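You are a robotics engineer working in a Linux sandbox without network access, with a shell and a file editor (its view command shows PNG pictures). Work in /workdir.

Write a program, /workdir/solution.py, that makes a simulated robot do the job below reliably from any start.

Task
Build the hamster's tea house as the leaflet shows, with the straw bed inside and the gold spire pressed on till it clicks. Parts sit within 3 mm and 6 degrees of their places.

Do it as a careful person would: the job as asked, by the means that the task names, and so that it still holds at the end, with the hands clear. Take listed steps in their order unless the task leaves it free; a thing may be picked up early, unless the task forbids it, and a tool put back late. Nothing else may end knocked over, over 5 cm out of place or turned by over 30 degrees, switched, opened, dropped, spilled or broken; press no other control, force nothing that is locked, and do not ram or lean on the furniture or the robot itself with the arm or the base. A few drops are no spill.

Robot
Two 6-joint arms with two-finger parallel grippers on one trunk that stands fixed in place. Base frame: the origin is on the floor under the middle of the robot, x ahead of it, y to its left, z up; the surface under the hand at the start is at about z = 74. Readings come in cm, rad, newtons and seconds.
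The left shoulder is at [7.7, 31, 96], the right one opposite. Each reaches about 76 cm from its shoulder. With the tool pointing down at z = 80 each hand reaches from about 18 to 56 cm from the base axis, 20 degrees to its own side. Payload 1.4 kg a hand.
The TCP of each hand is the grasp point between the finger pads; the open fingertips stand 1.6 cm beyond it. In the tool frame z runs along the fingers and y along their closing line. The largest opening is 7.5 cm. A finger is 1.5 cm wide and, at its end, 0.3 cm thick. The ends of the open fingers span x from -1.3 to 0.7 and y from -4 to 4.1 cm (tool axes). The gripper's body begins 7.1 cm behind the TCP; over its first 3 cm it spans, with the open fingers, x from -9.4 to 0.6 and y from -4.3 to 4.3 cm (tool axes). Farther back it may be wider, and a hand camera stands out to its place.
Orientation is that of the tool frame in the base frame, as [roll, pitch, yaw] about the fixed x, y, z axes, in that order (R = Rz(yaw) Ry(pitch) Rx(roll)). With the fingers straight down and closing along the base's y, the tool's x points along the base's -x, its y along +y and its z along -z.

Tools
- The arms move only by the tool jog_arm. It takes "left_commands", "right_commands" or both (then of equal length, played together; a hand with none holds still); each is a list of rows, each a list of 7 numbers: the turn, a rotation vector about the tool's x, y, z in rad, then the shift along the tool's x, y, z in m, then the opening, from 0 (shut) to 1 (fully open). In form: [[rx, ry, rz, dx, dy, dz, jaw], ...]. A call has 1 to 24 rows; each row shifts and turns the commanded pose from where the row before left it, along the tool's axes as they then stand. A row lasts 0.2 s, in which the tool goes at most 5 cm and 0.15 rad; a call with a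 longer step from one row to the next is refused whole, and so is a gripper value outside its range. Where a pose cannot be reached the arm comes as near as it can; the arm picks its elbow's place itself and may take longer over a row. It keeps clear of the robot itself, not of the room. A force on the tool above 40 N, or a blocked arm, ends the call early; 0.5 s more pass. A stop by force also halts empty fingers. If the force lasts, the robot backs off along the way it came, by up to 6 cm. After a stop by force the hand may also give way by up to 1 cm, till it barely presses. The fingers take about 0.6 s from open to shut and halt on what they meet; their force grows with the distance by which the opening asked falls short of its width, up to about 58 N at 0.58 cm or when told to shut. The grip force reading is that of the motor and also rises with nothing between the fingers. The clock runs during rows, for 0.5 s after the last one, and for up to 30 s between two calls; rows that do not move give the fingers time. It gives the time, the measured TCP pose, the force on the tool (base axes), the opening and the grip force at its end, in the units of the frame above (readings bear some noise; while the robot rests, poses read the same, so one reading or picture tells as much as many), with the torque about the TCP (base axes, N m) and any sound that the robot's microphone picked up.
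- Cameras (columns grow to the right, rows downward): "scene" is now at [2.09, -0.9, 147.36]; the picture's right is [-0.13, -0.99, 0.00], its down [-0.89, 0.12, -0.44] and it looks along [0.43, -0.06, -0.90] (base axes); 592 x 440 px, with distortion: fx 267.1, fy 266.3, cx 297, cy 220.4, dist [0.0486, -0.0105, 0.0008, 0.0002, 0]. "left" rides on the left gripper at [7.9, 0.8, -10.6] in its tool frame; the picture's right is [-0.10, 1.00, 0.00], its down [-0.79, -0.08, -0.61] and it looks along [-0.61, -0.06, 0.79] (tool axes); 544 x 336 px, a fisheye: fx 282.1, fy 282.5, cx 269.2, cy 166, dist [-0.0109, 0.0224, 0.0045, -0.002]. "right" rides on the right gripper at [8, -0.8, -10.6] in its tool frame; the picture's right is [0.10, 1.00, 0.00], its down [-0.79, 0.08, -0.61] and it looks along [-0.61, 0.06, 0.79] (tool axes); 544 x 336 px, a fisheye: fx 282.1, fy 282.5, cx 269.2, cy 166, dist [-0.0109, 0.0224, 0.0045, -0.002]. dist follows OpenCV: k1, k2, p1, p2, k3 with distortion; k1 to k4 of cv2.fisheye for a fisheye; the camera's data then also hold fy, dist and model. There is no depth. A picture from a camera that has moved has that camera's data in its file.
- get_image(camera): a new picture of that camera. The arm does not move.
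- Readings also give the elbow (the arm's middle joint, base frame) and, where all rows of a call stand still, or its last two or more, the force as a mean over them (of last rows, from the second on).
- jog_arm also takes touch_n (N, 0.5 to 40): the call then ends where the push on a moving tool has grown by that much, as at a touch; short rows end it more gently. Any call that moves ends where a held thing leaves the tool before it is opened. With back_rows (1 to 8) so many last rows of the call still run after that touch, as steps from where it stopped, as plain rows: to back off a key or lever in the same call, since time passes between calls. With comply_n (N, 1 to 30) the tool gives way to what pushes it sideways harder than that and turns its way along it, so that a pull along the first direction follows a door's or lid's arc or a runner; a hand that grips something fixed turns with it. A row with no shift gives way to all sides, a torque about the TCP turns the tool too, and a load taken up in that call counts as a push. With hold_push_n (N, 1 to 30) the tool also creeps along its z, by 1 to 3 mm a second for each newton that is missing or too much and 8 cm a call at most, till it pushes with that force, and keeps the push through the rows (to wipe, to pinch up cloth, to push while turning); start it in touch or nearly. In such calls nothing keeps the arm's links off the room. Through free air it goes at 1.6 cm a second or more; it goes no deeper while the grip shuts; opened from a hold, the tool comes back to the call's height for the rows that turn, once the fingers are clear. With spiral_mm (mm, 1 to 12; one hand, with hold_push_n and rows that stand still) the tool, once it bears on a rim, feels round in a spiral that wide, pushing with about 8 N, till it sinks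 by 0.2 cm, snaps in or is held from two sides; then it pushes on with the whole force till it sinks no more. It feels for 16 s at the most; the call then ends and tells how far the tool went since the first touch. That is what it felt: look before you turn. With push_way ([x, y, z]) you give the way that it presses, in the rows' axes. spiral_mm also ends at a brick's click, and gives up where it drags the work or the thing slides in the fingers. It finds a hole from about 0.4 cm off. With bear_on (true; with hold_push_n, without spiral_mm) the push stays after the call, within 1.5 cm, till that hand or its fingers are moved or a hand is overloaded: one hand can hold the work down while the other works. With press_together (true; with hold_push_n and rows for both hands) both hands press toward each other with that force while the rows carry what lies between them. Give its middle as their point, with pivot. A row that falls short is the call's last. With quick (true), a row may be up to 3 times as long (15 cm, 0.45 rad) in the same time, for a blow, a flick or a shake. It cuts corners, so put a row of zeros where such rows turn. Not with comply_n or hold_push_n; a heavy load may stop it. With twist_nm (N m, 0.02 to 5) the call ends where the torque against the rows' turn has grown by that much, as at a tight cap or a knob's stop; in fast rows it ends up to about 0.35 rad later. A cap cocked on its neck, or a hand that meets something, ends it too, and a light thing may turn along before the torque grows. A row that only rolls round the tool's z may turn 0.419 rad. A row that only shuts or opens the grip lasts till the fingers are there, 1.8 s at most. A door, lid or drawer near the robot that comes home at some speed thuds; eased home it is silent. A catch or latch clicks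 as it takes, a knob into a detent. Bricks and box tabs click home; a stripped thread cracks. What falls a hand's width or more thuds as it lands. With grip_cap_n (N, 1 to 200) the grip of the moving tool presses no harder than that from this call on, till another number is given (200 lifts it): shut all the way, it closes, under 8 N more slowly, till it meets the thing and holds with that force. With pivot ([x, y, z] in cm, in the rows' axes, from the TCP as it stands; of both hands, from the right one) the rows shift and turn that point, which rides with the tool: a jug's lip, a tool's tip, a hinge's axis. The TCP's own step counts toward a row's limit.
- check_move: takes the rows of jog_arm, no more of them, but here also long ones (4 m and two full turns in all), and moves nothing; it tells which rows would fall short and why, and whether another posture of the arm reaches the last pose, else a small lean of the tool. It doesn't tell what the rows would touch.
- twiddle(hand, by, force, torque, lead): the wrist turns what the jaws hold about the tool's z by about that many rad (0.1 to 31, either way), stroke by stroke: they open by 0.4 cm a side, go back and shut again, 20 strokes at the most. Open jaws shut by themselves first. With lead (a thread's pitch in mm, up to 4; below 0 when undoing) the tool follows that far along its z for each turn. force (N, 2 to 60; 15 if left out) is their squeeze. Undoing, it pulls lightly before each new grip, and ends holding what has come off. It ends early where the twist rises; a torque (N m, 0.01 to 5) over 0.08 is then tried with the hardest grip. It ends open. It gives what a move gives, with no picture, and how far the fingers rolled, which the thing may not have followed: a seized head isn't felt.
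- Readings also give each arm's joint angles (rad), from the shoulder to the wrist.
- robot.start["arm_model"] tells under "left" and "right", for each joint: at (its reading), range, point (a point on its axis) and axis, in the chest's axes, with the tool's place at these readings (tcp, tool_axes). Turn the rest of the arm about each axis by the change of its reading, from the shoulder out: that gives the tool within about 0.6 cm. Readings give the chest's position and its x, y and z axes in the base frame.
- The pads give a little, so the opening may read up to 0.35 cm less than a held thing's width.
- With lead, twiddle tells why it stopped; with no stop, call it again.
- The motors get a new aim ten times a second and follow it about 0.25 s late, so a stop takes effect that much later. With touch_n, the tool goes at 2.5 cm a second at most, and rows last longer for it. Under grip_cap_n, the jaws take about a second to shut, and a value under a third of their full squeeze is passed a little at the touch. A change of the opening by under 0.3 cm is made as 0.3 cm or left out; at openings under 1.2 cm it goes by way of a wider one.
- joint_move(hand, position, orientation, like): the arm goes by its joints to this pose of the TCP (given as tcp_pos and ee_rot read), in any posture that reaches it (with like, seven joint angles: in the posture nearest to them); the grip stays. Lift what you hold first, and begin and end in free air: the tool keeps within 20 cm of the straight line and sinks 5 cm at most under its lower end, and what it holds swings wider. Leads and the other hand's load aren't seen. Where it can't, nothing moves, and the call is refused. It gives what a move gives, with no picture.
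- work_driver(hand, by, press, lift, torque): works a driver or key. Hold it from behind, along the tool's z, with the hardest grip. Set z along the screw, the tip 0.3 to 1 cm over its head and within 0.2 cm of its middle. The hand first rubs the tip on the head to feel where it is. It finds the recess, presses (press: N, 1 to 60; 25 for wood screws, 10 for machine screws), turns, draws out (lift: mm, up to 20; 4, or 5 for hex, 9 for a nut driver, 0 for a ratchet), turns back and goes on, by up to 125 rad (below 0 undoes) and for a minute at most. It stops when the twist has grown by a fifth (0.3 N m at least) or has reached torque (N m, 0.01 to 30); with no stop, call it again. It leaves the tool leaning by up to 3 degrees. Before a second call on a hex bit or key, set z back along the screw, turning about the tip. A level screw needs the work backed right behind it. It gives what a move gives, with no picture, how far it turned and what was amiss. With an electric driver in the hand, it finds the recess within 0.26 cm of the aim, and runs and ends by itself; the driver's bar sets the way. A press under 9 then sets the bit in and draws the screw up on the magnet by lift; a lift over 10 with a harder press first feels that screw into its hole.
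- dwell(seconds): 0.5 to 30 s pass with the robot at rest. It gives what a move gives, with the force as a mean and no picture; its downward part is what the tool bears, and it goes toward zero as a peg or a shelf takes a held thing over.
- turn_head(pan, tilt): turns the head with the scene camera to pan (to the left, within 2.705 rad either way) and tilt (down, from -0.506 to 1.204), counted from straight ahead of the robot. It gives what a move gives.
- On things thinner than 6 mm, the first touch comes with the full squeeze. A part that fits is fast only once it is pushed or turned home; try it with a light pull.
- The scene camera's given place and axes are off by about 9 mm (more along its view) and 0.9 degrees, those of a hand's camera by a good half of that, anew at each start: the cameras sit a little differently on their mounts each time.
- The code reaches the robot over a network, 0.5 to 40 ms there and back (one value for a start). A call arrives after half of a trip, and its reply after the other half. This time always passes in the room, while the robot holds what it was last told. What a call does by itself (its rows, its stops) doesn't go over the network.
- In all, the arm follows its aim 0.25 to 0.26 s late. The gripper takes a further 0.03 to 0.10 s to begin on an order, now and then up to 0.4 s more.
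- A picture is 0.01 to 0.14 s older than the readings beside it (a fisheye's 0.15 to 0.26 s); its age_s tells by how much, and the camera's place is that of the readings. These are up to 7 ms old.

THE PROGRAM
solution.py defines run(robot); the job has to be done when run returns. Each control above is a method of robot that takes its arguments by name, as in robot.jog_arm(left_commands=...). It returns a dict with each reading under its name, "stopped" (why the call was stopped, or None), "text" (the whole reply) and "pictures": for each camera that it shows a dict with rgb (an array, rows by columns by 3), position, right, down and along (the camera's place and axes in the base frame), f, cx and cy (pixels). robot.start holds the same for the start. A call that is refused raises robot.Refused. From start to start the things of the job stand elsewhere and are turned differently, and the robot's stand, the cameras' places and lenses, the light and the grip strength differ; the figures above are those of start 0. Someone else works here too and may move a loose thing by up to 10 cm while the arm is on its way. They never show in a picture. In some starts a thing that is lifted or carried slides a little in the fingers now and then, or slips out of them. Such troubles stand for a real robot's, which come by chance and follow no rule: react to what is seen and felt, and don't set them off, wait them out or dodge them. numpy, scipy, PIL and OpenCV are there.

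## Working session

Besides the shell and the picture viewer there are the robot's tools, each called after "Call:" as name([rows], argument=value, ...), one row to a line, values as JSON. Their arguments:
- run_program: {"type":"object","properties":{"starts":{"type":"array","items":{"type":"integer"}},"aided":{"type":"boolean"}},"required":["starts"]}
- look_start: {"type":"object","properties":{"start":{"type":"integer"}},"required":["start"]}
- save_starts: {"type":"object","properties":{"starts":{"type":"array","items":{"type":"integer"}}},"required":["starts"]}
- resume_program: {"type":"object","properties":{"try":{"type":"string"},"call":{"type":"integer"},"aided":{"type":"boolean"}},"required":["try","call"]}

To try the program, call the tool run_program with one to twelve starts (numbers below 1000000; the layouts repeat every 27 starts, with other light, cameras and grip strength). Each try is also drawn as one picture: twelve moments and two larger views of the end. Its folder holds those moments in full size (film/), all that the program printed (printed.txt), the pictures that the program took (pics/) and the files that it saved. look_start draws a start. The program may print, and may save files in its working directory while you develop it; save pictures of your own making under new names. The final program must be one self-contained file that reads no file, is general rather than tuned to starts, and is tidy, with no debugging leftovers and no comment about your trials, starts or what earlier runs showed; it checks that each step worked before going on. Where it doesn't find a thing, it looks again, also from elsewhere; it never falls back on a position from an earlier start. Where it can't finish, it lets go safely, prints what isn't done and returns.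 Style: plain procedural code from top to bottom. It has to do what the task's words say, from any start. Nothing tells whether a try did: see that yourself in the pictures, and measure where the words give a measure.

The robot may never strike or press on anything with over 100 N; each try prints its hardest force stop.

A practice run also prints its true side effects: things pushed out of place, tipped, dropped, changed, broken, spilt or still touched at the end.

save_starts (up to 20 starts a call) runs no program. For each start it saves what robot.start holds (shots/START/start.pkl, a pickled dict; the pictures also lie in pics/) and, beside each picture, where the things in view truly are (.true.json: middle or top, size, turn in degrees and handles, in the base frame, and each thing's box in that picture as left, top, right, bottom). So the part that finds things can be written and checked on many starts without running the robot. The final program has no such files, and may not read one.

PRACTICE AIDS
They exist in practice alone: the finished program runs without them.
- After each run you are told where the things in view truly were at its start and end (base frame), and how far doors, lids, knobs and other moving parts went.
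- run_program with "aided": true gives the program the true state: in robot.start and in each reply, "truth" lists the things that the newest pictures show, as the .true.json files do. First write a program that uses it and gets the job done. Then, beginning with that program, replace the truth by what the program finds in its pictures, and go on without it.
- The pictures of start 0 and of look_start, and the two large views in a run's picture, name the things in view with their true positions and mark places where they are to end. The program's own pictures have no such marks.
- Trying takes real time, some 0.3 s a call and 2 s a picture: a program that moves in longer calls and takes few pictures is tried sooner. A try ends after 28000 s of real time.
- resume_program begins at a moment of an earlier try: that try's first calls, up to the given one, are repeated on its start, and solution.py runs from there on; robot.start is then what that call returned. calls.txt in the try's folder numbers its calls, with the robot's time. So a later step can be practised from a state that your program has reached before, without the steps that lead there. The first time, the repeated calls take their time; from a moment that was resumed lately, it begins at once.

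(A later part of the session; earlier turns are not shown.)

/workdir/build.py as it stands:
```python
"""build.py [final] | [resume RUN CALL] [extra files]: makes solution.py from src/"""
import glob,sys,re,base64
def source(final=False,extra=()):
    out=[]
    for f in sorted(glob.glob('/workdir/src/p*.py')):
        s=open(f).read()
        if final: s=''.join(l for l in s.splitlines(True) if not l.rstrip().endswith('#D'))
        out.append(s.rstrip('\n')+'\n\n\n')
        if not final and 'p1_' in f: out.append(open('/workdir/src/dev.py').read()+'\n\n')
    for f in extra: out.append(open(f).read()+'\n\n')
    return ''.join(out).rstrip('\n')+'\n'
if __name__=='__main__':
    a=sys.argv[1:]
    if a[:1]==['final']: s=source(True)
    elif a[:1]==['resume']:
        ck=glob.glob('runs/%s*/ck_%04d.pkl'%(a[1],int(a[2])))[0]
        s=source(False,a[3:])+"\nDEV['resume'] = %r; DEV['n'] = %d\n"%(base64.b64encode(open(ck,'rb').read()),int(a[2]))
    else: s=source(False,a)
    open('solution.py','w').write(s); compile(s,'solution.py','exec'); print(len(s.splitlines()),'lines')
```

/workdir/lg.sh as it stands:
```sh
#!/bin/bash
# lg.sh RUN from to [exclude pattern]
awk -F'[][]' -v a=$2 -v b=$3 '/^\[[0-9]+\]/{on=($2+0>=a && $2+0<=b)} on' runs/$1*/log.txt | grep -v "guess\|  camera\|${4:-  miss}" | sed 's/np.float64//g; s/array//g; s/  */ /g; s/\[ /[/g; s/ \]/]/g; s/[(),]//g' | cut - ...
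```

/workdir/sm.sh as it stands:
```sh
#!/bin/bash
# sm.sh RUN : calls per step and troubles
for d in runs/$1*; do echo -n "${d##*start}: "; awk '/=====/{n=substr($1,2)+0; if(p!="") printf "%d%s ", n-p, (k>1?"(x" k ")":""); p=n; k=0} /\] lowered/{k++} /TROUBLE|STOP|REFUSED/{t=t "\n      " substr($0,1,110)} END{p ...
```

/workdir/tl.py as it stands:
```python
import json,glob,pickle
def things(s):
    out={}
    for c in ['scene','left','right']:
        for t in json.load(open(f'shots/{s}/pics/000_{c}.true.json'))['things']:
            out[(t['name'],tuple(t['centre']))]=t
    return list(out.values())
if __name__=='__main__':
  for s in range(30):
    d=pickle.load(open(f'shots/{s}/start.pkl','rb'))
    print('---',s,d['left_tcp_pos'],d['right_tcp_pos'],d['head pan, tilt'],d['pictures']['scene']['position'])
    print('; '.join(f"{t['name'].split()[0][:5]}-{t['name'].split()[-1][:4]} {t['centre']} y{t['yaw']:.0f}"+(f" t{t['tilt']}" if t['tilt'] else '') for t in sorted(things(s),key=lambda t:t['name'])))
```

```bash
cd /workdir; cat src/p8*.py
```

```text
# ---------------------------------------------------------------- putting in place

SHOULDER = np.eye(6)[1]
STIFFNESS = np.array([80, 80, 80, 10, 10, 10]) * 100.0  # N cm per rad


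def over(arm, seat, height=0.0):
    """The tool's pose that has the held part at this height over the seat."""
    return chain(lifted(seat, height), undo((arm['held']['R'], arm['held']['t'])))


def lead_point(arm):
    """The point of the held part that meets the seat first, in the tool's frame."""
    return arm['held']['R'] @ arm['held']['kind']['entry'] + arm['held']['t']


def height_over(arm, seat):
    return -difference(over(arm, seat), world(arm['tool']), lead_point(arm))[2]


def seat_for(arm, seats):
    """The seat that is easiest to reach with the part as it is held, or None."""
    part = arm['held']
    costs = [strain(arm, over(arm, seat), seat[2] + HOVER) + 0.8 * seat[3] for seat in seats]
    for k in np.argsort(costs)[:40]:
        there = node(*seats[k][:2], part['model'])
        if costs[k] < np.inf and finger_room(arm, over(arm, seats[k]), there, arm['width'], obstacles(part))[0] < np.inf:
            return seats[k]
    return None


def watch(arm, seat):
    """Brings the other hand to where its camera sees the held part go into the seat, across the holder's own view."""
    part, watcher = arm['held'], other(arm)
    sort = part['kind']
    if watcher['held'] is not None:
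        return [arm]
    poses = [over(arm, seat, height) for height in (0, seat[2] + HOVER)]
    entry = seat[1] + sort['entry'] + seat[2] * Z
    points = entry + np.array([[x, y, z] for x in SIGNS for y in SIGNS for z in (0.3, 1.5)]) * [sort['span'], sort['span'], 1]
    pose = viewpoint(watcher, points, obstacles(part) + arm['fingers'] + arm['body'], (24, 28, 33, 39, 46, 53),
                     (35, 25, 45, 55, 15, 5), entry - world(arm['eye'])[1], [joints_for(arm, pose)[0] for pose in poses])
    log('watch', pose and show(pose))  #D
    if pose is None:
        return [arm]
    travel(watcher, pose)
    if watcher['gap'] < 6:
        set_jaws(watcher, 7.5)
    return [arm, watcher]


def look_at_load(arms, scale):
    """Finds how the part sits between the pads, where it may have slid or swivelled."""
    part = arms[0]['held']
    spread = leeway((0.2, 0.04, 0.2), (0.8, 2 if part['kind'] is SPIRE else 4, 3 if part['kind'] is TOP_ROOF else 0.8))
    return look(arms, part, scale * spread, Z, 4 + 8 * scale)[0]


def on_arc(arm, seat, height):
    """The tool's pose at a height over a seat's mouth, on the arc by which the shoulder alone lowers the part into it."""
    q = joints_for(arm, over(arm, seat, seat[2] - 0.05))[0]
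    rate = difference(tool_pose(arm, q + 1e-3 * SHOULDER), tool_pose(arm, q), lead_point(arm))[2] * 1e3
    return tool_pose(arm, q + (height + 0.05) / rate * SHOULDER)


def line_up(arms, seat, height, coarse):
    """Brings the held part to a height over its seat's mouth, as the cameras see it."""
    arm = arms[0]
    slack = np.array([0.09 if coarse else 0.06, 0.2, 1.0, np.clip(4 / arm['held']['kind']['span'], 0.6, 2)])
    for turn in range(6):
        goal, point = over(arm, seat, seat[2] + height) if coarse else on_arc(arm, seat, height), lead_point(arm)
        log('line up', coarse, turn, difference(goal, world(arm['tool']), point) * [1, 1, 1, 57, 57, 57])  #D
        if turn and not joint_step(arm, goal, point, 1.5 * slack).any():
            return
        if joints_for(arm, over(arm, seat, seat[2] + height))[1] < 0.2:
            raise Trouble('the seat is out of reach with this grip')
        if turn == 0 and height_over(arm, seat) > seat[2] + height + 1:
            glide(arm, lifted(goal, 0.3), 0.8)
        trim(arm, goal, point, slack * [1, 1, 1.3, 1] if turn else slack * [1.6, 1, 0.7, 1])
        look_at_load(arms, 0.4)
    if np.linalg.norm(difference(goal, world(arm['tool']), lead_point(arm))[:2]) > 0.4:
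        raise Trouble('the %s cannot be lined up' % arm['held']['kind']['name'])


def lower(arm, seat):
    """Lets the held part down, by small taps till it has entered the seat or they fail, and then with a light push.
    Gives the height at which it has come to rest."""
    point, stick = lead_point(arm), arm['stick'].copy()
    stalled, least = 0, np.inf
    while stalled < 9:
        height = height_over(arm, seat)
        stalled, least = stalled + 1 if height > least - 0.03 else 0, min(least, height)
        log('  lower', height, difference(over(arm, seat), world(arm['tool']), point) * [1, 1, 1, 57, 57, 57], 'F', S['reply'][arm['name'] + '_contact_force'])  #D
        if height < 0.03:
            break
        if height > seat[2] - 0.25:
            step = joint_step(arm, on_arc(arm, seat, height - seat[2] - 0.14), point, (0.09, 0.05, 2, 2))
            if stalled < 4:
                tap(arm, step)
            else:
                nudge(arm, step + 0.004 * SHOULDER, 2.0)
        else:
            goal = over(arm, seat, max(height - (0.35 if height > seat[2] - 0.8 or height < 1 else 0.8), -0.15))
            nudge(arm, joint_step(arm, goal, point, (0.15, 0.1, 1.5, 1.5)), 2.0)
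    arm['stick'] = stick
    return height


def clicked():
    return 'snap' in S['heard'] or 'click' in S['heard']


def unhand(arm):
    """Opens the fingers where they are."""
    part, arm['held'] = arm['held'], None
    rest(arm)
    if part is not None:
        attach(part, None)
    set_jaws(arm, max(arm['gap'], arm['width']) + 1.2)


def grip_firmly(arm):
    """Grips a part that stands in its seat anew, if the hold is weak or so low that the fingers would bear on its base."""
    part = arm['held']
    R, t = world(part)
    lowest = ((hand_points(arm, arm['q'], arm['gap'])[0] - t) @ R[:, 2]).min()
    log('lowest', lowest, S['reply'][arm['name'] + '_grip_force'])  #D
    if lowest < 0.2 or S['reply'][arm['name'] + '_grip_force'] < 42:
        unhand(arm)
        trim(arm, lifted(world(arm['tool']), max(0.55 - lowest, 0)), FINGER_END * Z, (0.08, 0.1, 2, 2))
        attach(part, arm['tool'])
        arm['held'] = part
        set_jaws(arm, 0, grip_cap_n=FULL_GRIP)
        log('gap', arm['gap'], 'force', S['reply'][arm['name'] + '_grip_force'])  #D


def press(arm, seat):
    """Pushes the held part straight down, harder and harder, till it clicks or more gives way than the arm's own play."""
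    part = arm['held']
    stood = world(part)
    grip_firmly(arm)
    for force in range(4, 36, 2):
        give = -force * joint_slopes(arm, lead_point(arm))[2] / STIFFNESS
        if (clicked() or height_over(arm, seat) < -0.7 - 0.04 * force
                or not command(arm, [arm['q'] + give + np.clip(give, -FRICTION, FRICTION)] * 2)):
            break
        log('  press', force, height_over(arm, seat), difference(over(arm, seat), world(arm['tool']), lead_point(arm)) * [1, 1, 1, 57, 57, 57], 'F', S['reply'][arm['name'] + '_contact_force'], clicked())  #D
    rest(arm)
    if height_over(arm, seat) < 0:
        part['R'], part['t'] = chain(undo(world(arm['tool'])), (stood[0], np.r_[stood[1][:2], seat[1][2]]))


def insert(arms, seat):
    """Lines the held part up and lowers it. Where it catches on the rim, it is lifted and tried a little to the side."""
    arm, S['heard'], mouth = arms[0], '', seat[2]
    pins = arm['held']['kind']['pins'] * (mouth > 1)
    for aside in [np.zeros(3)] * 2 + list(lathe((0.08, 0), n=6)[[0, 3, 1, 4, 2, 5]]):
        aimed = (seat[0], seat[1] + aside, mouth, seat[3])
        if pins:
            line_up(arms, aimed, pins + 0.4, True)
        line_up(arms, aimed, 0.45, False)
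        lower(arm, aimed)
        look_at_load(arms, 0.4)
        height = height_over(arm, seat)
        log('lowered', height, difference(seat, world(arm['held'])) * [1, 1, 1, 57, 57, 57])  #D
        for _ in range(2 if arm['held']['kind'] is SPIRE and height < seat[2] - 0.12 else 0):
            if not clicked():
                press(arm, seat)
        if clicked() if arm['held']['kind'] is SPIRE else height < np.interp(seat[2], (0.3, 1, 7), (0.18, 0.35, 0.7)):
            return
        mouth = np.clip(height, seat[2], seat[2] + 0.3)
        rise(arm, max(mouth + pins + 1 - height, 0.5), 0.5)
        anchor(arm)
        look_at_load(arms, 1)
    raise Trouble('the %s does not go in' % arm['held']['kind']['name'])


def let_go(arm):
    unhand(arm)
    rise(arm, 4, 0.8)


def set_down(arm, seat):
    """Puts the held part on the mat."""
    part = arm['held']
    look_at_load([arm], 1)
    glide(arm, over(arm, seat, 0.8), 0.8)
    trim(arm, over(arm, seat, 0.5), lead_point(arm), (0.3, 0.2, 1.5, 3))
    lower(arm, seat)
    let_go(arm)
    expect_level(part)
    if not recheck(arm, part, True):
        raise Trouble('the %s has rolled away' % part['kind']['name'])


def sits(arms, part, seat):
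    """Whether the cameras see a part in its place, and not stuck on its way down."""
    home = part['R'], part['t'] = lifted(seat, -seat[3])
    views, share = look(arms, part, leeway(0.1, 1.2), home[1])
    for height in np.arange(seat[3], 0.3, -0.4):
        best, part['R'], part['t'] = dict(part), *lifted(home, height)
        stuck = fit_widening(part, views, [part], leeway(0.12, 1.2), part['t'], 6, 3, (1,))
        log('  stuck at', height, stuck, part['t'][2] - home[1][2])  #D
        if stuck > max(share + 0.1, 0.6):
            share = stuck
        else:
            part.update(best)
    miss = difference(home, world(part))
    log('placed', share, miss * [1, 1, 1, 57, 57, 57])  #D
    part['fixed'] = share > 0.3
    return share > 0.3 and np.linalg.norm(miss[:3]) < 0.28 and np.degrees(np.linalg.norm(miss[3:])) < 4


def stays(arms, part, seat):
    """Whether a part that has been let go sits in its place, as the hands see it from where they are or from elsewhere."""
    if sits(arms, part, seat):
        return True
    top = seat[1] + (part['model']['hi'][:, 2].max() - seat[3]) * Z
    for slopes in ((50, 40, 60), (25, 35, 15)):
        arm = eye_on(part, top, slopes, seat[0][:, 1])
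        if arm is not None and sits([arm], part, seat):
            return True
    return False


def place(arm, seat, base):
    """Takes the held part to a seat, which is on the board or on a base, and sees that it stays there."""
    part = arm['held']
    travel(arm, over(arm, seat, seat[2] + HOVER))
    if not seat[2]:
        return set_down(arm, seat)
    arms = watch(arm, seat)
    views = look_at_load(arms, 1)
    if base is not None:
        on_base = chain(undo(world(base)), seat)
        fit_widening(base, views, [base], leeway((0.1, 0.1, 0.05), (0.5, 0.5, 1)), base['t'], 6, 3, (1,))
        seat = (*chain(world(base), on_base), *seat[2:])
    try:
        insert(arms, seat)
    except Trouble:
        if holding(arm):  # otherwise the part may yet have dropped into its seat
            raise
    let_go(arm)
    if not stays(arms, part, seat):
        raise Trouble('the %s has not stayed in its place' % part['kind']['name'])
    if part['kind'] is SPIRE and not clicked():
        raise Trouble('the spire has not clicked')
```

```bash
cd /workdir; cat src/p9*.py
```

```text
# ---------------------------------------------------------------- the job

def new_part(sort, at=None):
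    """A part in its holder, or one that has yet to be found."""
    part = node(t=(0, 0, -50) if at is None else at, model=sort['model'])
    part.update(kind=sort, fixed=at is not None, lost=at is None, built=False, failures=[])
    S['things'].append(part)
    return part


def set_board(board):
    """Takes the board's pose in the robot's frame into each arm's faults."""
    R, t = undo(board)
    S['backdrop'] = [node(R, t, CHEST)]  # what could be mistaken for parts
    for arm in S['arms']:
        arm['fault'][0], arm['fault'][6:9] = rotv(R)[2], R @ arm['foot'] + t - arm['foot']
    take_readings(S['reply'])


def set_up(robot):
    S.update(robot=robot, reply=robot.start, heard='', gain={}, scene=node(), room=[node(model=TABLE), node(model=ROOM_WALL)],
             arms=[new_arm(robot.start, 'left', 1), new_arm(robot.start, 'right', -1)],
             things=[dict(node(model=model), fixed=True) for model in (board_model(), floor_model())])
    S['parts'] = dict(
        bed=[new_part(BED)], posts=[new_part(POST, at) for at in POST_HOLDERS],
        paper=[new_part(LONG_WALL, PAPER_HOLDER)], doorway=[new_part(LONG_WALL, DOOR_HOLDER)],
        windows=[new_part(SHORT_WALL, at) for at in WINDOW_HOLDERS], railings=[new_part(RAIL, at) for at in RAIL_HOLDERS],
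        wide_roof=[new_part(WIDE_ROOF)], storey=[new_part(STOREY)], top_roof=[new_part(TOP_ROOF)], spire=[new_part(SPIRE)])
    set_board((np.eye(3), np.array([45, 0, MAT_HEIGHT])))


def survey():
    """Finds the board and tells the hands where they are."""
    first = [make_view(S['robot'].start['pictures'][arm['name']], arm['name'], arm['eye']) for arm in S['arms']]
    for arm in S['arms']:
        anchor(arm)
        set_jaws(arm, 7.5)
        if not follow(arm, paced(straight(arm, world(arm['tool']), parked(arm)), 3.5)):
            raise Trouble('the %s arm was stopped' % arm['name'])
    for pan, tilt in ((0, 1.05), (0.3, 0.9), (-0.3, 0.9), (0, 0.7)):
        S['robot'].turn_head(pan=pan, tilt=tilt)
        S['robot'].dwell(seconds=0.5)
        board = find_board(S['robot'].get_image(camera='scene')['pictures']['scene'])
        if board is not None:
            break
    else:
        raise Trouble('the mat with the kit is not to be seen')
    set_board(board)
    find_leaflet(scene_view())
    for arm, start_view in zip(S['arms'], first):
        for y in (4, 14, -4):
            travel(arm, viewpoint(arm, np.array([[0, y * arm['side'], DECK]]), [], (32, 35), (70, 60, 50)))
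            rest(arm, 3)
            if calibrate(arm, [start_view, take_view(arm['name'], arm['eye'])]) > 0.6 and look([arm])[0][0]['share'] > 0.3:
                break
        else:
            raise Trouble('the %s hand does not recognise the board' % arm['name'])
        park(arm)


def take_stock():
    """Notes where the loose parts lie. What the head's camera does not show plainly, a hand's camera looks for."""
    view, loose = scene_view(), [S['parts'][name][0] for name in ('wide_roof', 'top_roof', 'storey', 'bed', 'spire')]
    unsure = [part for part in loose if not spot(view, part, 0.6)]
    snap([view], outline(view, sights(), S['things'], 3), 'scene')  #D
    for part in unsure:
        try:
            locate(part)
        except Trouble as trouble:
            print('Left for later:', trouble)


def steps():
    """The leaflet's steps: a part, what it goes on (the board if nothing is named), its turn and place on that, and how deep."""
    parts = S['parts']
    todo = [(parts['bed'][0], None, 0, (MIDDLE, 0, DECK), 0.3)]
    todo += [(post, None, 0, at, 1.0) for post, at in zip(parts['posts'], POST_HOLES)]
    todo += [(wall, None, np.pi / 2, (MIDDLE, y, DECK), 7.2) for wall, y in zip(parts['windows'], (-SIDE, SIDE))]
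    todo += [(parts['doorway'][0], None, 0, (FRONT, 0, DECK), 7.2), (parts['paper'][0], None, 0, (BACK, 0, DECK), 7.2)]
    todo += [(rail, None, 0, (VERANDA, y, 0.2), 1.0) for rail, y in zip(parts['railings'], (5, -5))]
    return todo + [(parts['wide_roof'][0], None, 0, (MIDDLE, 0, DECK + 6.55), 1.0),
                   (parts['storey'][0], parts['wide_roof'][0], 0, (0, 0, 1.2), 1.7),
                   (parts['top_roof'][0], parts['storey'][0], 0, (0, 0, 2.8), 0.8),
                   (parts['spire'][0], parts['top_roof'][0], 0, (0, 0, 4.2), 0.9)]


def resting_places(part):
    return [seat for _, seats in stations(part)[:100] for seat in seats]


def recover():
    """After a step has gone wrong: draws the hands up, and gives up a part that is no longer between the fingers."""
    for arm in S['arms']:
        part = arm['held']
        if part is not None and holding(arm):
            rise(arm, 2, 0.8)
        elif part is not None or arm['jaw'] == 0:
            let_go(arm)
            if part is not None and np.linalg.norm((part['t'] - part['from'][1])[:2]) < 1:
                part['R'], part['t'], part['fixed'] = part['from']
            elif part is not None:
                (part['R'], part['t']), part['lost'] = on_mat(part['kind'], part['R'], part['t'] * [1, 1, 0]), True


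def put_back(part):
    """Returns to its holder what has been held aside for a part."""
    for arm in S['arms']:
        if arm['held'] is not None and arm['held'] is not part:
            bring(arm['held'], arm['held']['holder'])


def bring(part, seats, base=None):
    """Brings a part to one of the seats, by way of others where it has to be gripped anew."""
    setbacks, upset = 0, False
    for _ in range(14):
        try:
            if upset:
                recover()
                upset = False
            arm = next((arm for arm in S['arms'] if arm['held'] is part), None)
            if arm is None:
                put_back(part)
                arm = pick(part, seats)
            else:
                look_at_load([arm], 1)
                seat = None if setbacks in (3, 6) else seat_for(arm, seats)
                arm['bound'] = seat or seat_for(arm, resting_places(part)) or arm['bound']
            arrived = any(np.array_equal(arm['bound'][1], seat[1]) for seat in seats)
            place(arm, arm['bound'], base if arrived else None)
            part['failures'] = []
            if arrived:
                break
        except Trouble as trouble:
            log('TROUBLE', trouble)  #D
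            setbacks, upset = setbacks + 1, True
            if setbacks > 7:
                raise
    else:
        raise Trouble('the %s cannot be brought to its place' % part['kind']['name'])
    put_back(part)


def lay_down(arm):
    """Lets go of a part safely: in a holder or on a free spot if one can be reached, else on what lies under it."""
    part = arm['held']
    seat = seat_for(arm, resting_places(part))
    try:
        if seat is not None:
            place(arm, seat, None)
    except Trouble:
        recover()
    if arm['held'] is not None:
        R, t = world(part)
        points = part['kind']['skin'] @ R.T + t
        air = (points[:, 2] - ground(t, 2 * part['kind']['radius'], obstacles(part))(points)).min()
        glide(arm, lifted(world(arm['tool']), 0.2 - air), 0.8)
        let_go(arm)


def empty_hands():
    for arm in S['arms']:
        if arm['held'] is not None:
            lay_down(arm)


def clear_the_way(part, later):
    """Moves a loose part to a free place now, if the house, the mat or the later parts will be in the way of gripping it."""
    things, S['things'] = S['things'], S['things'][:2] + [node(model=HOUSE)] + later
    hemmed_in = not part['lost'] and any_grip(part, 16) is None
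    S['things'] = things
    log('hemmed in', part['kind']['name'], hemmed_in)  #D
    try:
        if hemmed_in and resting_places(part):
            bring(part, resting_places(part))
    except Trouble as trouble:
        print('Left for later:', trouble)
        recover()
        empty_hands()


def install(part, base, yaw, at, depth):
    """A wall is let go before it is quite down. It slides the rest of the way, and only if it runs in both grooves."""
    pose = chain(world(base or node()), (rz(yaw), np.array(at, float)))
    drops = (2, 3, 4.5) if depth > 5 else (0,)
    bring(part, [seat for drop in drops for seat in seats_at(part['kind'], pose, depth, drop)], base)
    part['built'] = True


def withdraw():
    """Leaves both hands empty and clear of the work."""
    for action in (recover, empty_hands, lambda: park(S['arms'][0]), lambda: park(S['arms'][1])):
        try:
            action()
        except (Trouble, S['robot'].Refused) as trouble:
            print('While withdrawing:', trouble)


def run(robot):
    robot = Recorder(robot)  #D
    cv2.setNumThreads(1)
    set_up(robot)
    try:
        survey()
        take_stock()
        checkpoint('surveyed')  #D
        late = [step[0] for step in steps()[-3:]]
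        for k in (2, 1, 0):
            clear_the_way(late[k], late[k + 1:])
        for step in steps():
            S['next'] = sum(step[0]['built'] for step in steps()); checkpoint('step %d %s' % (S['next'], step[0]['kind']['name']))  #D
            install(*step)
        print('The tea house is built.')
    except (Trouble, robot.Refused) as trouble:
        log(traceback.format_exc())  #D
        print('Stopped: %s. Not in place: %s.' % (trouble, ', '.join(step[0]['kind']['name'] for step in steps() if not step[0]['built'])))
    withdraw()
    view = scene_view(); snap([view], outline(view, sights(), S['things'], 3), 'end'); checkpoint('end')  #D
```

```bash
cd /workdir; ./sm.sh 042 30; ./lg.sh 042_start303 700 800 'miss \|widen\|follow' 200 | head -100
```

```text
297: 0 42 69 55 46 50 73 63 65 63 53 68 62 65 48 145 | real 2339.58
299: 0 71 62 43 49 59 62 62 57 316(x8) 70 56 102(x2) 52 52 131 | real 2955.35
300: 0 60 50 48 54 44 72 56 72 70 54 65 56 43 50 117 | real 2464.35
      [959] STOP left stopped in row 2 (left hand): the arm was blocked; the commanded pose is now the measured one 
303: 0 236(x4) 105 45 51 51 51 60 73 50 633(x16) | real 3105.06
      [786] STOP right stopped in row 8 (right hand): the held thing left the tool; the commanded pose is now the me
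      [787] TROUBLE the railing has slipped from the fingers
      [1099] TROUBLE the railing does not go in
      [1359] TROUBLE the railing does not go in
      [1363] STOP right stopped in row 22 (right hand): the held thing left the tool; the commanded pose is now the 
      [1364] TROUBLE the railing has slipped from the fingers
      [1375] TROUBLE there is no way to grip the railing
      [1382] TROUBLE there is no way to grip the railing
      [1389] TROUBLE there is no way to grip the railing
      [1396] TROUBLE there is no way to grip the railing
306: 0 42 110(x2) 121(x2) 52 47 56 68 74 396(x5) 142(x4) 55 2454(x64) | real 7604.03
      [223] TROUBLE the seat is out of reach with this grip
      [791] TROUBLE the wall cannot be lined up
      [1525] TROUBLE the wide roof does not go in
      [1824] TROUBLE the wide roof does not go in
      [2100] TROUBLE the wide roof does not go in
      [2402] TROUBLE the wide roof does not go in
      [2712] TROUBLE the wide roof does not go in
      [3019] TROUBLE the wide roof does not go in
      [3340] TROUBLE the wide roof does not go in
      [3647] TROUBLE the wide roof does not go in
307: 127 46 50 58 48 45 68 62 60 66 60 59 98(x2) 52 47 164 | real 2671.92
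313: 0 45 48 45 44 40 56 59 59 67 59 61 43 54 47 106 | real 2131.32
317: 0 51 113(x2) 61 49 47 69 87 69 137(x3) 54 106(x2) 43 49 46 94 | real 2682.53
318: 0 53 60 53 57 49 69 100(x2) 56 1333(x25) | real 4222.82
      [657] TROUBLE the wall has not stayed in its place
      [864] TROUBLE the wall has not stayed in its place
      [1036] TROUBLE the wall has not stayed in its place
      [1266] TROUBLE the wall has not stayed in its place
      [1410] TROUBLE the wall has not stayed in its place
      [1605] TROUBLE the wall has not stayed in its place
      [1866] TROUBLE the wall has not stayed in its place
321: 0 43 58 46 61 48 74 66 59 56 81(x2) 79(x2) 47 52 53 107 | real 2381.22
322: 0 52 50 68 42 41 75 54 55 61 56 200(x5) 51 58 46 216 | real 2795.44
323: 0 43 61 57 57 56 75 66 55 258(x5) 51 47 80 44 59 272 | real 3136.52
[700] lower 2.51 [-0.02 0.28 -2.51 -0.49 -0.75 0.23] F [1.2 -0.9 2.0]
[701] lower 1.08 [0.02 -0.14 -1.08 -0.58 -0.36 0.03] F [6.5 -8.8 -0.2]
[702] lower 0.54 [-0.01 -0.1 -0.54 -0.51 -0.47 0.05] F [-3.4 4.5 -0.3]
[703] lower 0.31 [-0.08 -0.05 -0.31 -0.51 -0.47 0.05] F [-1.4 1.6 1.0]
[704] lower 0.30 [-0.09 0.25 -0.3 0.13 -0.57 0.03] F [-0.5 0.4 2.0]
[705] lower 0.16 [-0.04 0.1 -0.16 -0.21 -0.61 0.14] F [-2.3 2.6 0.8]
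[706] lower -0.10 [0.05 0.05 0.1 -0.48 -0.8 0.07] F [-2.1 3.4 1.0]
[709] look ['left' 0.82 [0.02 -0.06 0.01 0.11 0.04 -0.04] 'right' 0.71 [0.02 0.01 -0.01 -0.  -0.  0.03]]
[709] part wall 0.89 [0. 0. 0.01 0.03 0.1 -0.02] t [-2.77 0.02 3.12] r [1.7 0.9 -0.1]
[709] lowered -0.08 [0.07 -0.02 0.08 -1.71 -0.91 0.11]
[715] look ['left' 0.87 [-0.07 0.01 0.01 -0.06 -0.07 -0.03] 'right' 0.72 [0.01 -0.  -0.01 -0.01 -0.  -0.]]
[715] part wall 0.74 [-0. 0.02 -0.02 -0.12 -0.12 -0.03] t [-2.7 0.02 1.18] r [-0.1 -0.1 -0.]
[715] stuck at 2.00 0.60 1.95
[715] stuck at 1.60 0.63 1.56
[715] stuck at 1.20 0.62 1.17
[715] stuck at 0.80 0.62 0.77
[715] stuck at 0.40 0.69 0.37
[715] placed 0.74 [0. -0.02 0.02 0.12 0.12 0.03]
[715] ===== step 8 wall robot t 954.10 real 1748.27 cpu 110.36
[715] plan left 2.12 open 2.56 lean 30.00 t [5.2 30.17 6.5] r [110.4 110.4 -29.6] to t [5.7 0. 3.2] r [0. 0. 0.] 5.2 2
[720] look ['left' 0.82 [-0.08 -0.06 0.12 -0.44 0.17 0.07]]
[720] part wall 0.96 [0. 0.03 -0. 0.19 0.03 0.04] t [5.2 30.03 -0.] r [0.2 0. 0.]
[723] look ['left' 0.81 [0.  0.03 -0.  0.04 -0.05 -0.07]]
[723] part wall 0.94 [-0. 0. 0. -0.13 -0.06 -0.04] t [5.2 30.03 -0.] r [0.1 -0. 0.]
[726] gap 0.30 force 31.60
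[729] watch t [-13.95 -1.67 26.89] r [0. 147.4 0.]
[734] look ['left' 0.84 [0.04 0.01 -0.04 0.08 -0.05 -0.03] 'right' 0.74 [-0.14 -0.04 -0.04 -0.5  -0.03 -0.22]]
[734] part wall 0.93 [-0.01 0. 0.01 -0.03 0.04 -0.05] t [5.62 -0.24 9.82] r [0.3 -0.2 -0.4]
[734] line up True 0 [0.08 0.24 -0.02 -0.27 0.2 0.36]
[738] look ['left' 0.83 [0.08 0.06 0.02 -0.02 -0.06 0.15] 'right' 0.74 [-0.02 0.01 -0.01 -0.01 -0.02 -0.02]]
[738] part wall 0.95 [-0. 0. 0. -0.01 -0.03 -0.02] t [5.71 -0.01 9.79] r [0.3 -0. -0.1]
[738] line up True 1 [-0.01 0.01 0.01 -0.33 0.03 0.08]
[738] line up False 0 [0.07 -0.06 -0.94 -0.71 -0.38 0.08]
[743] look ['left' 0.81 [0.08 0.03 0.01 0.03 -0.02 -0.07] 'right' 0.73 [-0.01 0.01 -0.  -0.  -0.01 -0.]]
[743] part wall 0.92 [0. -0. 0.01 0. 0.06 0.01] t [5.79 -0.05 8.67] r [0.3 -0.5 -0.1]
[743] line up False 1 [-0. -0.02 0.18 -0.64 0.12 0.13]
[743] lower 5.47 [-0.09 0.05 -5.47 -0.26 0.53 0.13] F [-3.3 2.8 -1.8]
[744] lower 5.43 [-0.11 0.05 -5.43 -0.26 0.52 0.13] F [0.8 0.4 0.5]
[745] lower 5.04 [-0.05 -0.03 -5.04 -0.63 0.19 0.25] F [2.6 -1.3 -0.1]
[746] lower 4.90 [-0.01 -0.11 -4.9 -0.68 0.09 0.08] F [-4.6 2.7 -2.5]
[747] lower 4.90 [-0.21 0.11 -4.9 -0.24 0.33 0.13] F [-1.2 1.3 1.4]
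[748] lower 4.88 [-0.2 0.09 -4.88 -0.23 0.23 0.13] F [0.5 -1.3 2.1]
[749] lower 4.61 [-0.06 -0.04 -4.61 -0.59 -0.16 0.1] F [-3.6 2.6 1.0]
[750] lower 3.94 [0.1 -0.13 -3.94 -1.11 -0.66 0.19] F [-5.3 4.3 0.1]
[751] lower 2.86 [-0.04 -0.24 -2.86 -1.45 -1.21 -0.04] F [-3.0 2.2 0.2]
[752] lower 1.56 [0. -0.07 -1.56 -0.08 -0.1 0.09] F [7.6 -6.3 0.9]
[753] lower 1.36 [-0.19 0.11 -1.36 0.28 0.28 0.11] F [-3.1 2.6 0.8]
[754] lower 0.66 [-0.12 -0.05 -0.66 -0.23 -0.32 0.04] F [0.8 -1.7 2.0]
[755] lower 0.32 [0.02 -0.1 -0.32 -0.42 -0.64 0.1] F [-5.6 5.8 0.4]
[756] lower -0.13 [-0. -0.08 0.13 -0.63 -0.76 0.21] F [-5.0 4.0 0.0]
[759] look ['left' 0.72 [-0.1  -0.12 -0.  0.07 0.18 -0.05] 'right' 0.72 [0.01 0.  0.  -0.  -0.01 0.]]
[759] part wall 0.93 [0.01 -0. 0. -0.04 0.06 0.07] t [5.64 -0.01 3.1] r [0.7 0.7 -0.1]
[759] lowered -0.10 [0.06 0.01 0.1 -0.74 -0.67 0.12]
[765] look ['left' 0.83 [0.01 -0.01 -0.05 0.04 0.01 -0.01] 'right' 0.73 [-0.01 -0.01 0.01 0.01 0.01 0.]]
[765] part wall 0.85 [-0. 0.02 -0.03 -0.09 0.02 -0.24] t [5.7 0.02 1.17] r [-0.1 0. -0.2]
[765] stuck at 2.00 0.46 1.98
[765] stuck at 1.60 0.56 1.55
[765] stuck at 1.20 0.69 1.14
[765] stuck at 0.80 0.76 0.74
[765] stuck at 0.40 0.82 0.35
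[765] placed 0.85 [0. -0.02 0.03 0.09 -0.02 0.24]
[765] ===== step 9 railing robot t 1017.40 real 1881.64 cpu 119.28
[765] plan right 0.95 open 2.80 lean 15.00 t [-2.5 -32.36 3.73] r [119.3 119.3 -15.7] to t [-6.7 5. 0.2] r [0. 0. 180.] 1.0 0
[772] look ['right' 0.9 [0.12 0.06 0.12 0.49 -0.51 -0.17]]
[772] part railing 0.89 [-0.05 -0.03 -0. -0.09 1.16 -0.15] t [-2.56 -32.54 -0.] r [-0.1 1.2 -0.2]
[775] look ['right' 0.85 [0.01 0.02 0.  0.12 -0.04 0.06]]
[775] part railing 0.78 [-0.01 0.02 -0. 0.03 0.29 -0.1] t [-2.57 -32.52 -0.] r [-0.1 1.5 -0.3]
[784] gap 0.53 force 34.30
[786] STOP right stopped in row 8 right hand: the held thing left the tool; the commanded pose is now the measured one []
[787] TROUBLE the railing has slipped from the fingers
[792] find railing 0.58 t [-3.01 -41.91 -1.7] r [-0. -0. 15.2]
[797] look ['right' 0.81 [0.14 -0.04 0.03 0.07 -0.3  -0.07]]
[797] find railing 0.55 t [-2.77 -41.77 -1.7] r [-0. -0. 8.]
[797] plan right 2.03 open 2.80 lean 14.97 t [-2.75 -41.91 2.03] r [-110.3 -126.9 -14.5] to t [-6.7 5. 0.2] r [0. 0. 180.] 1.0 0
```

```bash
cd /workdir; cat ov.py show.py off.py; ls runs/042_start303*/ | head -30; cat runs/042_start303*/printed.txt
```

```text
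# ov.py RUN scale ncols name[:x0,y0,x1,y1] ...   (names are prefixes after o_; coordinates in the 2x overlay)
import sys,glob,cv2
from show import grid
run=sys.argv[1]; sc=float(sys.argv[2]); ims=[]
for a in sys.argv[4:]:
    n,*c=a.split(':'); num,*rest=n.split('_')
    d=run if '/' in run else glob.glob(f'runs/{run}*')[0]
    for f in sorted(glob.glob(f"{d}/o_{int(num):04d}_{'_'.join(rest)}*.jpg")):
        im=cv2.imread(f)
        if c: x0,y0,x1,y1=map(int,c[0].split(',')); im=im[y0:y1,x0:x1]
        im=cv2.resize(im,None,fx=sc,fy=sc,interpolation=cv2.INTER_AREA if sc<1 else cv2.INTER_CUBIC)
        cv2.putText(im,f.split('o_')[-1][:-4],(5,20),0,0.6,(0,255,255),2); ims.append(im)
grid(ims,int(sys.argv[3]))
import pickle,cv2,numpy as np,sys,json,glob
def pic(run,n):
    f=glob.glob(f'runs/{run}*/pics/{int(n):03d}_*.png')[0]
    P=json.load(open(f[:-3]+'json')); P={k:(np.array(v) if isinstance(v,list) else v) for k,v in P.items()}
    P['rgb']=cv2.imread(f)[...,::-1].copy(); P['cam']=f.split('_')[-1][:-4]; return P
def grid(ims,nc,out='v/a.png'):
    H=max(i.shape[0] for i in ims); W=max(i.shape[1] for i in ims)
    ims=[np.pad(i,((0,H-i.shape[0]),(0,W-i.shape[1]),(0,0))) for i in ims]
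    while len(ims)%nc: ims.append(np.zeros_like(ims[0]))
    cv2.imwrite(out,np.vstack([np.hstack(ims[i:i+nc]) for i in range(0,len(ims),nc)]))
if __name__=='__main__':
    # show.py run scale ncols n[:x0,y0,x1,y1 in the turned picture] ...
    run=sys.argv[1]; sc=float(sys.argv[2]); nc=int(sys.argv[3]); ims=[]
    for a in sys.argv[4:]:
        n,*c=a.split(':'); P=pic(run,n); im=P['rgb'][...,::-1]
        if P['cam']!='scene': im=im[::-1,::-1]
        if c: x0,y0,x1,y1=map(int,c[0].split(',')); im=im[y0:y1,x0:x1]
        im=cv2.resize(im,None,fx=sc,fy=sc,interpolation=cv2.INTER_CUBIC)
        cv2.putText(im,n,(5,20),0,0.6,(0,255,255),2); ims.append(im)
    grid(ims,nc)
import sys,pickle,glob,json,time
import build
exec(compile(build.source(),'sol','exec'))
from show import grid
cv2.setNumThreads(1)
DEV['dir']='/workdir/v'; DEV['snaps']=False
class Start:
    class Refused(Exception): pass
    def __init__(s,n): s.start=pickle.load(open(f'shots/{n}/start.pkl','rb'))
from tl import things as truth_things
def floor_of(s):
    T=truth_things(s)
    for t in T:
        if 'floor' in t['name']: return t['centre'][:2]
    for t in T:
        if 'doorway' in t['name']: return [round(t['centre'][0]+.8,1),round(t['centre'][1]-21.5,1)]
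    for t in T:
        if 'paper' in t['name']: return [round(t['centre'][0]-5.2,1),round(t['centre'][1]-30,1)]
    p=[t['centre'] for t in T if 'railing' in t['name']]
    return [round(max(c[0] for c in p)+2.5,1),round(p[0][1]+32.5,1)]
NAMES=dict(bed='straw',wide_roof='wide',storey='storey',top_roof='pointed',spire='spire')
def true_of(s,key):
    F=np.r_[floor_of(s),75.7]
    for t in truth_things(s):
        if NAMES[key] in t['name']: return np.array(t['centre'])-F,t['yaw'],t['tilt']
class Diverged(Exception): pass
def rundir(run): return sorted(glob.glob(f"/workdir/runs/{run}*"),key=len)[0]
def load_rec(run):
    d=rundir(run); rec=pickle.load(open(d+'/rec.pkl','rb'))
    files=sorted(glob.glob(d+'/pics/*.png'),key=lambda f:int(f.split('/')[-1].split('_')[0]))
    first=[f for f in files if f.split('/')[-1].startswith('000_')]; rest_=[f for f in files if f not in first]; k=0
    for n,name,kw,r in rec:
        if isinstance(r,dict):
            for c,p in r['pictures'].items():
                if name=='start': p['file']=([f for f in first if c in f.split('/')[-1]] or [None])[0]
                elif k<len(rest_):
                    while k<len(rest_)-1 and not (c in rest_[k].split('/')[-1] and np.allclose(json.load(open(rest_[k][:-3]+'json'))['position'],p['position'])): k+=1
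                    p['file']=rest_[k]; k+=1
    return {n:(name,kw,r) for n,name,kw,r in rec}
def with_rgb(r):
    r=dict(r); r['pictures']={c:dict(p,rgb=cv2.imread(p['file'])[...,::-1].copy()) for c,p in r['pictures'].items() if p.get('file')}; return r
class Replay:
    class Refused(Exception): pass
    def __init__(s,run,n=0):
        s.rec=load_rec(run); s.start=with_rgb(s.rec[min(s.rec)][2]); DEV['n']=n
    def __getattr__(s,name):
        def call(**k):
            DEV['n']+=1
            if DEV['n'] not in s.rec or s.rec[DEV['n']][0]!=name: raise Diverged(DEV['n'],name)
            r=s.rec[DEV['n']][2]
            if isinstance(r,str): raise s.Refused(r)
            return with_rgb(r)
        return call
def restore(run,n):
    S.clear(); S.update(loads(open(rundir(run)+'/ck_%04d.pkl'%n,'rb').read())); S['robot']=Replay(run,n); return S['robot']
def view_at(n):
    """the picture of call n on the present state's camera"""
    r=with_rgb(S['robot'].rec[n][2]); c,p=list(r['pictures'].items())[0]
    return make_view(p,c,S['scene'] if c=='scene' else S['arms'][c=='right']['eye'])
import types
def replay(run,n,stop,fn):
    """replays fn from checkpoint n; gives (views,lines) of the snap at call `stop`"""
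    restore(run,n); got={}
    class Done(Exception): pass
    def sn(views,lines,label=''):
        if DEV['n']>=stop: got.update(views=views,lines=lines); raise Done
    g=globals(); old=g['snap']; g['snap']=sn
    try: fn()
    except Done: pass
    g['snap']=old
    return got['views'],got['lines']
def wire(im,view,things,sc,col=(0,255,255)):
    for th in things:
        R,t=world(th); m=th['model']
        for a,b in m['points'][m['edges']]:
            p=(project(view,np.linspace(a,b,6)@R.T+t)+.5)*sc-.5
            if view['lens']['model']=='fisheye': p=np.array(im.shape[1::-1])-1-p
            cv2.polylines(im,[np.round(p*16).astype('i4')],False,col,1,cv2.LINE_AA,4)
    return im
def nextstep(): install(*steps()[S['next']])
def pts(make,g): return np.vstack([c for c,_ in make(g)])
def bundle(G,jobs,free,keys,reach=4,sig=.3,spacing=3):
    allth={id(t):t for j in jobs for t in j[1]}.values()
    L=gather(jobs,free,reach,spacing); cols=np.zeros((len(L['job']),len(keys))); cache={}
    for j,(v,things,wanted) in enumerate(jobs):
        for k,th in enumerate(things):
            m=(L['job']==j)&(L['number']==k)
            if not m.any() or 'make' not in th: continue
            if id(th['make']) not in cache:
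                p0=pts(th['make'],G); cache[id(th['make'])]=[(pts(th['make'],{**G,key:G[key]+.01})-p0)/.01 for key in keys]
            e=th['model']['edges'][L['edge'][m]]; s=L['share'][m][:,None]; R=world(th)[0]
            for c,d in enumerate(cache[id(th['make'])]):
                if not d.any(): continue
                D=(d[e[:,0]]*(1-s)+d[e[:,1]]*s)@R.T
                cols[m,c]=((project(v,L['point'][m]+1e-3*D)-L['pixel'][m])*L['normal'][m]).sum(1)*1e3*sig
    L['slopes']=np.hstack([L['slopes'],cols])
    start=np.concatenate([t['step'] for t in free]+[np.zeros(len(keys))])
    step,firm=settle(L,start,np.zeros_like(start),(reach/2,reach/3,reach/3,reach/4))
    for k,t in enumerate(free): set_step(t,(start+step)[6*k:6*k+6])
    sd=np.sqrt(np.diag(np.linalg.inv(firm)))[6*len(free):]*sig
    for c,key in enumerate(keys): G[key]+=step[6*len(free)+c]*sig
    remake(G,allth)
    print('met',L['met'][L['clear']].mean().round(3),'rms',L['miss'][L['met']].std().round(3),' '.join('%s=%.2f(%.2f)'%(k,G[k],e) for k,e in zip(keys,sd)))
    return L
def remake(G,things):
    sh={}
    for th in things:
        if 'make' in th:
            if id(th['make']) not in sh: sh[id(th['make'])]=shape(th['make'](G))
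            th['model']=sh[id(th['make'])]
def collect(run,n,stop,fn=None):
    """replays from checkpoint n; gives frozen (n, views, things) of each look up to call `stop`"""
    restore(run,n); got=[]
    class Done(Exception): pass
    def sn(views,lines,label=''):
        th=[dict(node(*world(t),t['model']),kind=t.get('kind'),fixed=t.get('fixed'),held=t['parent'] is not None) for t in sights()]
        got.append((DEV['n'],[dict(node(*world(v)),lens=v['lens'],rgb=v['rgb'].astype('f2')) for v in views],th))
        if DEV['n']>=stop: raise Done
    g=globals(); old=g['snap']; g['snap']=sn
    try: (fn or nextstep)()
    except (Done,Diverged,Trouble) as e: print(run,n,'ended',DEV['n'],type(e).__name__,e)
    g['snap']=old
    return got
def thaw(v):
    v['rgb']=v['rgb'].astype('f4'); v['maps']=colour_maps(v['rgb']); return v
calls.txt
ck_0043.pkl
ck_0279.pkl
ck_0384.pkl
ck_0429.pkl
ck_0480.pkl
ck_0531.pkl
ck_0582.pkl
ck_0642.pkl
ck_0715.pkl
ck_0765.pkl
ck_1398.pkl
film
film.png
log.txt
looks.pkl
o_0014_mount0.jpg
o_0014_mount1.jpg
o_0016_0.jpg
o_0021_mount0.jpg
o_0021_mount1.jpg
o_0023_0.jpg
o_0025_scene0.jpg
o_0031_0.jpg
o_0038_0.jpg
o_0043_0.jpg
o_0051_0.jpg
o_0056_0.jpg
o_0059_0.jpg
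o_0103_0.jpg
Stopped: there is no way to grip the railing. Not in place: railing, railing, wide roof, storey, pointed roof, spire.
```

```bash
cd /workdir; ./lg.sh 042_start303 797 1100 'miss \|widen\|follow\|  lower\|line up\|look \[' 200 | head -130
```

```text
[797] find railing 0.55 t [-2.77 -41.77 -1.7] r [-0. -0. 8.]
[797] plan right 2.03 open 2.80 lean 14.97 t [-2.75 -41.91 2.03] r [-110.3 -126.9 -14.5] to t [-6.7 5. 0.2] r [0. 0. 180.] 1.0 0
[802] part railing 0.57 [0.32 0.03 -0. -0.01 -0.16 -5.86] t [-2.44 -41.74 -1.7] r [-0.1 -0.2 2.1]
[802] find railing 0.72 t [-2.41 -41.75 -1.71] r [-0.1 -0.5 2.]
[805] part railing 0.71 [0.1 -0.01 -0.01 -0.22 0.04 -2.62] t [-2.31 -41.77 -1.72] r [-0.4 -0.5 -0.6]
[805] plan right 2.04 open 2.80 lean 14.63 t [-2.34 -41.89 2.01] r [-120.3 -119.1 -16.] to t [-6.7 5. 0.2] r [0. 0. 180.] 1.0 0
[810] part railing 0.73 [0.05 0.01 -0.01 -0.13 0.02 -0.68] t [-2.26 -41.76 -1.72] r [-0.5 -0.5 -1.3]
[813] part railing 0.66 [0.01 -0.02 -0.01 -0.23 0.09 -0.03] t [-2.26 -41.78 -1.73] r [-0.7 -0.4 -1.3]
[819] gap 0.46 force 34.30
[823] watch t [-5.66 34.4 19.08] r [102.5 102.5 -39.8]
[829] part railing 0.83 [-0.12 0.03 0.09 0.16 -2.62 0.78] t [-6.77 5.2 3.15] r [-2.1 -4.1 179.2]
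[834] part railing 0.88 [-0. 0. 0.01 -0. -0.24 0.04] t [-6.5 5.24 1.57] r [0.6 1.7 -179.7]
[858] part railing 0.81 [-0. -0. -0. 0.01 0.42 0.03] t [-6.69 4.87 1.05] r [-0.4 -1.2 -179.9]
[858] lowered 0.85 [-0.01 0.13 -0.85 0.75 -0.23 -0.05]
[863] part railing 0.84 [-0.02 -0. 0.02 -0.05 0.36 0.37] t [-6.67 4.9 2.02] r [0.6 2.2 179.6]
[870] part railing 0.86 [-0. -0. 0.01 -0.03 -0.57 -0.01] t [-6.6 5.28 1.63] r [-1. -2.1 179.5]
[893] part railing 0.76 [0. 0. -0. 0.01 0.09 0.11] t [-6.65 4.92 1.] r [0.2 0.2 -179.9]
[893] lowered 0.80 [-0.05 0.08 -0.8 -0.12 0.11 -0.14]
[898] part railing 0.83 [0.03 0.01 -0.01 -0.23 -1.34 -0.03] t [-6.52 5.18 2.11] r [-0.1 2.5 -179.9]
[902] part railing 0.72 [0.01 -0. -0.01 -0.02 -0.23 -0.02] t [-6.45 5.36 1.86] r [0.8 2.5 -179.3]
[927] part railing 0.76 [0.01 0. -0.02 -0.01 -0.16 0.07] t [-6.65 4.96 1.11] r [0.7 0.9 -179.9]
[927] lowered 0.91 [-0.05 0.04 -0.91 -0.54 0.45 -0.08]
[932] part railing 0.85 [0.02 -0.01 -0.02 0.02 -0.38 -0.07] t [-6.67 4.92 1.98] r [0.4 1.1 -179.8]
[936] part railing 0.85 [-0.03 -0. 0. 0.01 0.21 0.] t [-6.7 5.16 1.59] r [0.2 1.6 -180.]
[959] part railing 0.72 [-0.01 -0. 0.01 -0. 0.11 -0.06] t [-6.78 4.9 1.16] r [1.5 -1.3 -179.6]
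[959] lowered 0.96 [0.08 0.1 -0.96 0.83 0.96 -0.42]
[964] part railing 0.77 [-0.05 0. 0.05 -0.02 0.4 -0.06] t [-6.72 4.99 1.77] r [1.2 -2.3 -179.5]
[969] part railing 0.84 [0.01 0. -0. -0.01 -0.08 0.05] t [-6.54 5.22 1.56] r [-0.4 -0.2 179.2]
[990] part railing 0.78 [0. -0. -0. 0. -0.07 -0.04] t [-6.78 5. 1.07] r [1.5 1. 179.9]
[990] lowered 0.87 [0.08 -0. -0.87 0.62 -0.97 0.1]
[995] part railing 0.72 [0.02 -0.01 -0.02 0.04 -0.23 -0.04] t [-6.81 4.97 1.94] r [1.7 0.9 179.9]
[1002] part railing 0.84 [-0.01 0. 0.01 -0.02 0.04 0.] t [-6.56 5.33 1.74] r [-0.3 -1.9 179.9]
[1007] part railing 0.77 [-0.01 0. 0.01 -0. 0.13 0.04] t [-6.55 5.09 1.63] r [-0.4 -0.5 180.]
[1029] part railing 0.73 [-0.02 -0.01 0.01 0. 0.17 -0.08] t [-6.71 4.83 1.05] r [-0.6 -1.1 -179.9]
[1029] lowered 0.85 [0.01 0.17 -0.85 0.67 -0.39 -0.07]
[1034] part railing 0.88 [0.01 -0.01 -0.01 0.02 0.44 -0.13] t [-6.69 4.81 1.93] r [-0.9 -2.1 -179.7]
[1040] part railing 0.82 [-0.01 -0. 0. -0.01 0.16 0.04] t [-6.66 5.24 1.67] r [-0.3 -0.9 180.]
[1065] part railing 0.72 [0.01 -0. 0.01 -0. -0.03 -0.06] t [-6.78 5.01 0.99] r [-0.5 -0.1 -179.9]
[1065] lowered 0.79 [0.08 -0.01 -0.79 0.05 -0.31 -0.09]
[1070] part railing 0.76 [0.01 -0.01 -0.02 0.06 0.1 0.09] t [-6.92 4.79 1.85] r [1.1 1.4 180.]
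[1076] part railing 0.76 [-0.01 -0. 0.01 -0. -0.94 -0.04] t [-6.5 5.15 1.62] r [0.1 -1.7 179.7]
[1094] part railing 0.80 [-0. 0.01 0.01 0. 0.16 0.06] t [-6.64 4.79 1.] r [0.8 0.2 179.7]
[1094] lowered 0.80 [-0.06 0.21 -0.8 0.14 -0.5 0.29]
[1099] part railing 0.84 [-0.02 -0.01 0.02 -0. 0.04 -0.03] t [-6.66 4.78 1.92] r [1.1 0.7 179.7]
[1099] TROUBLE the railing does not go in
```

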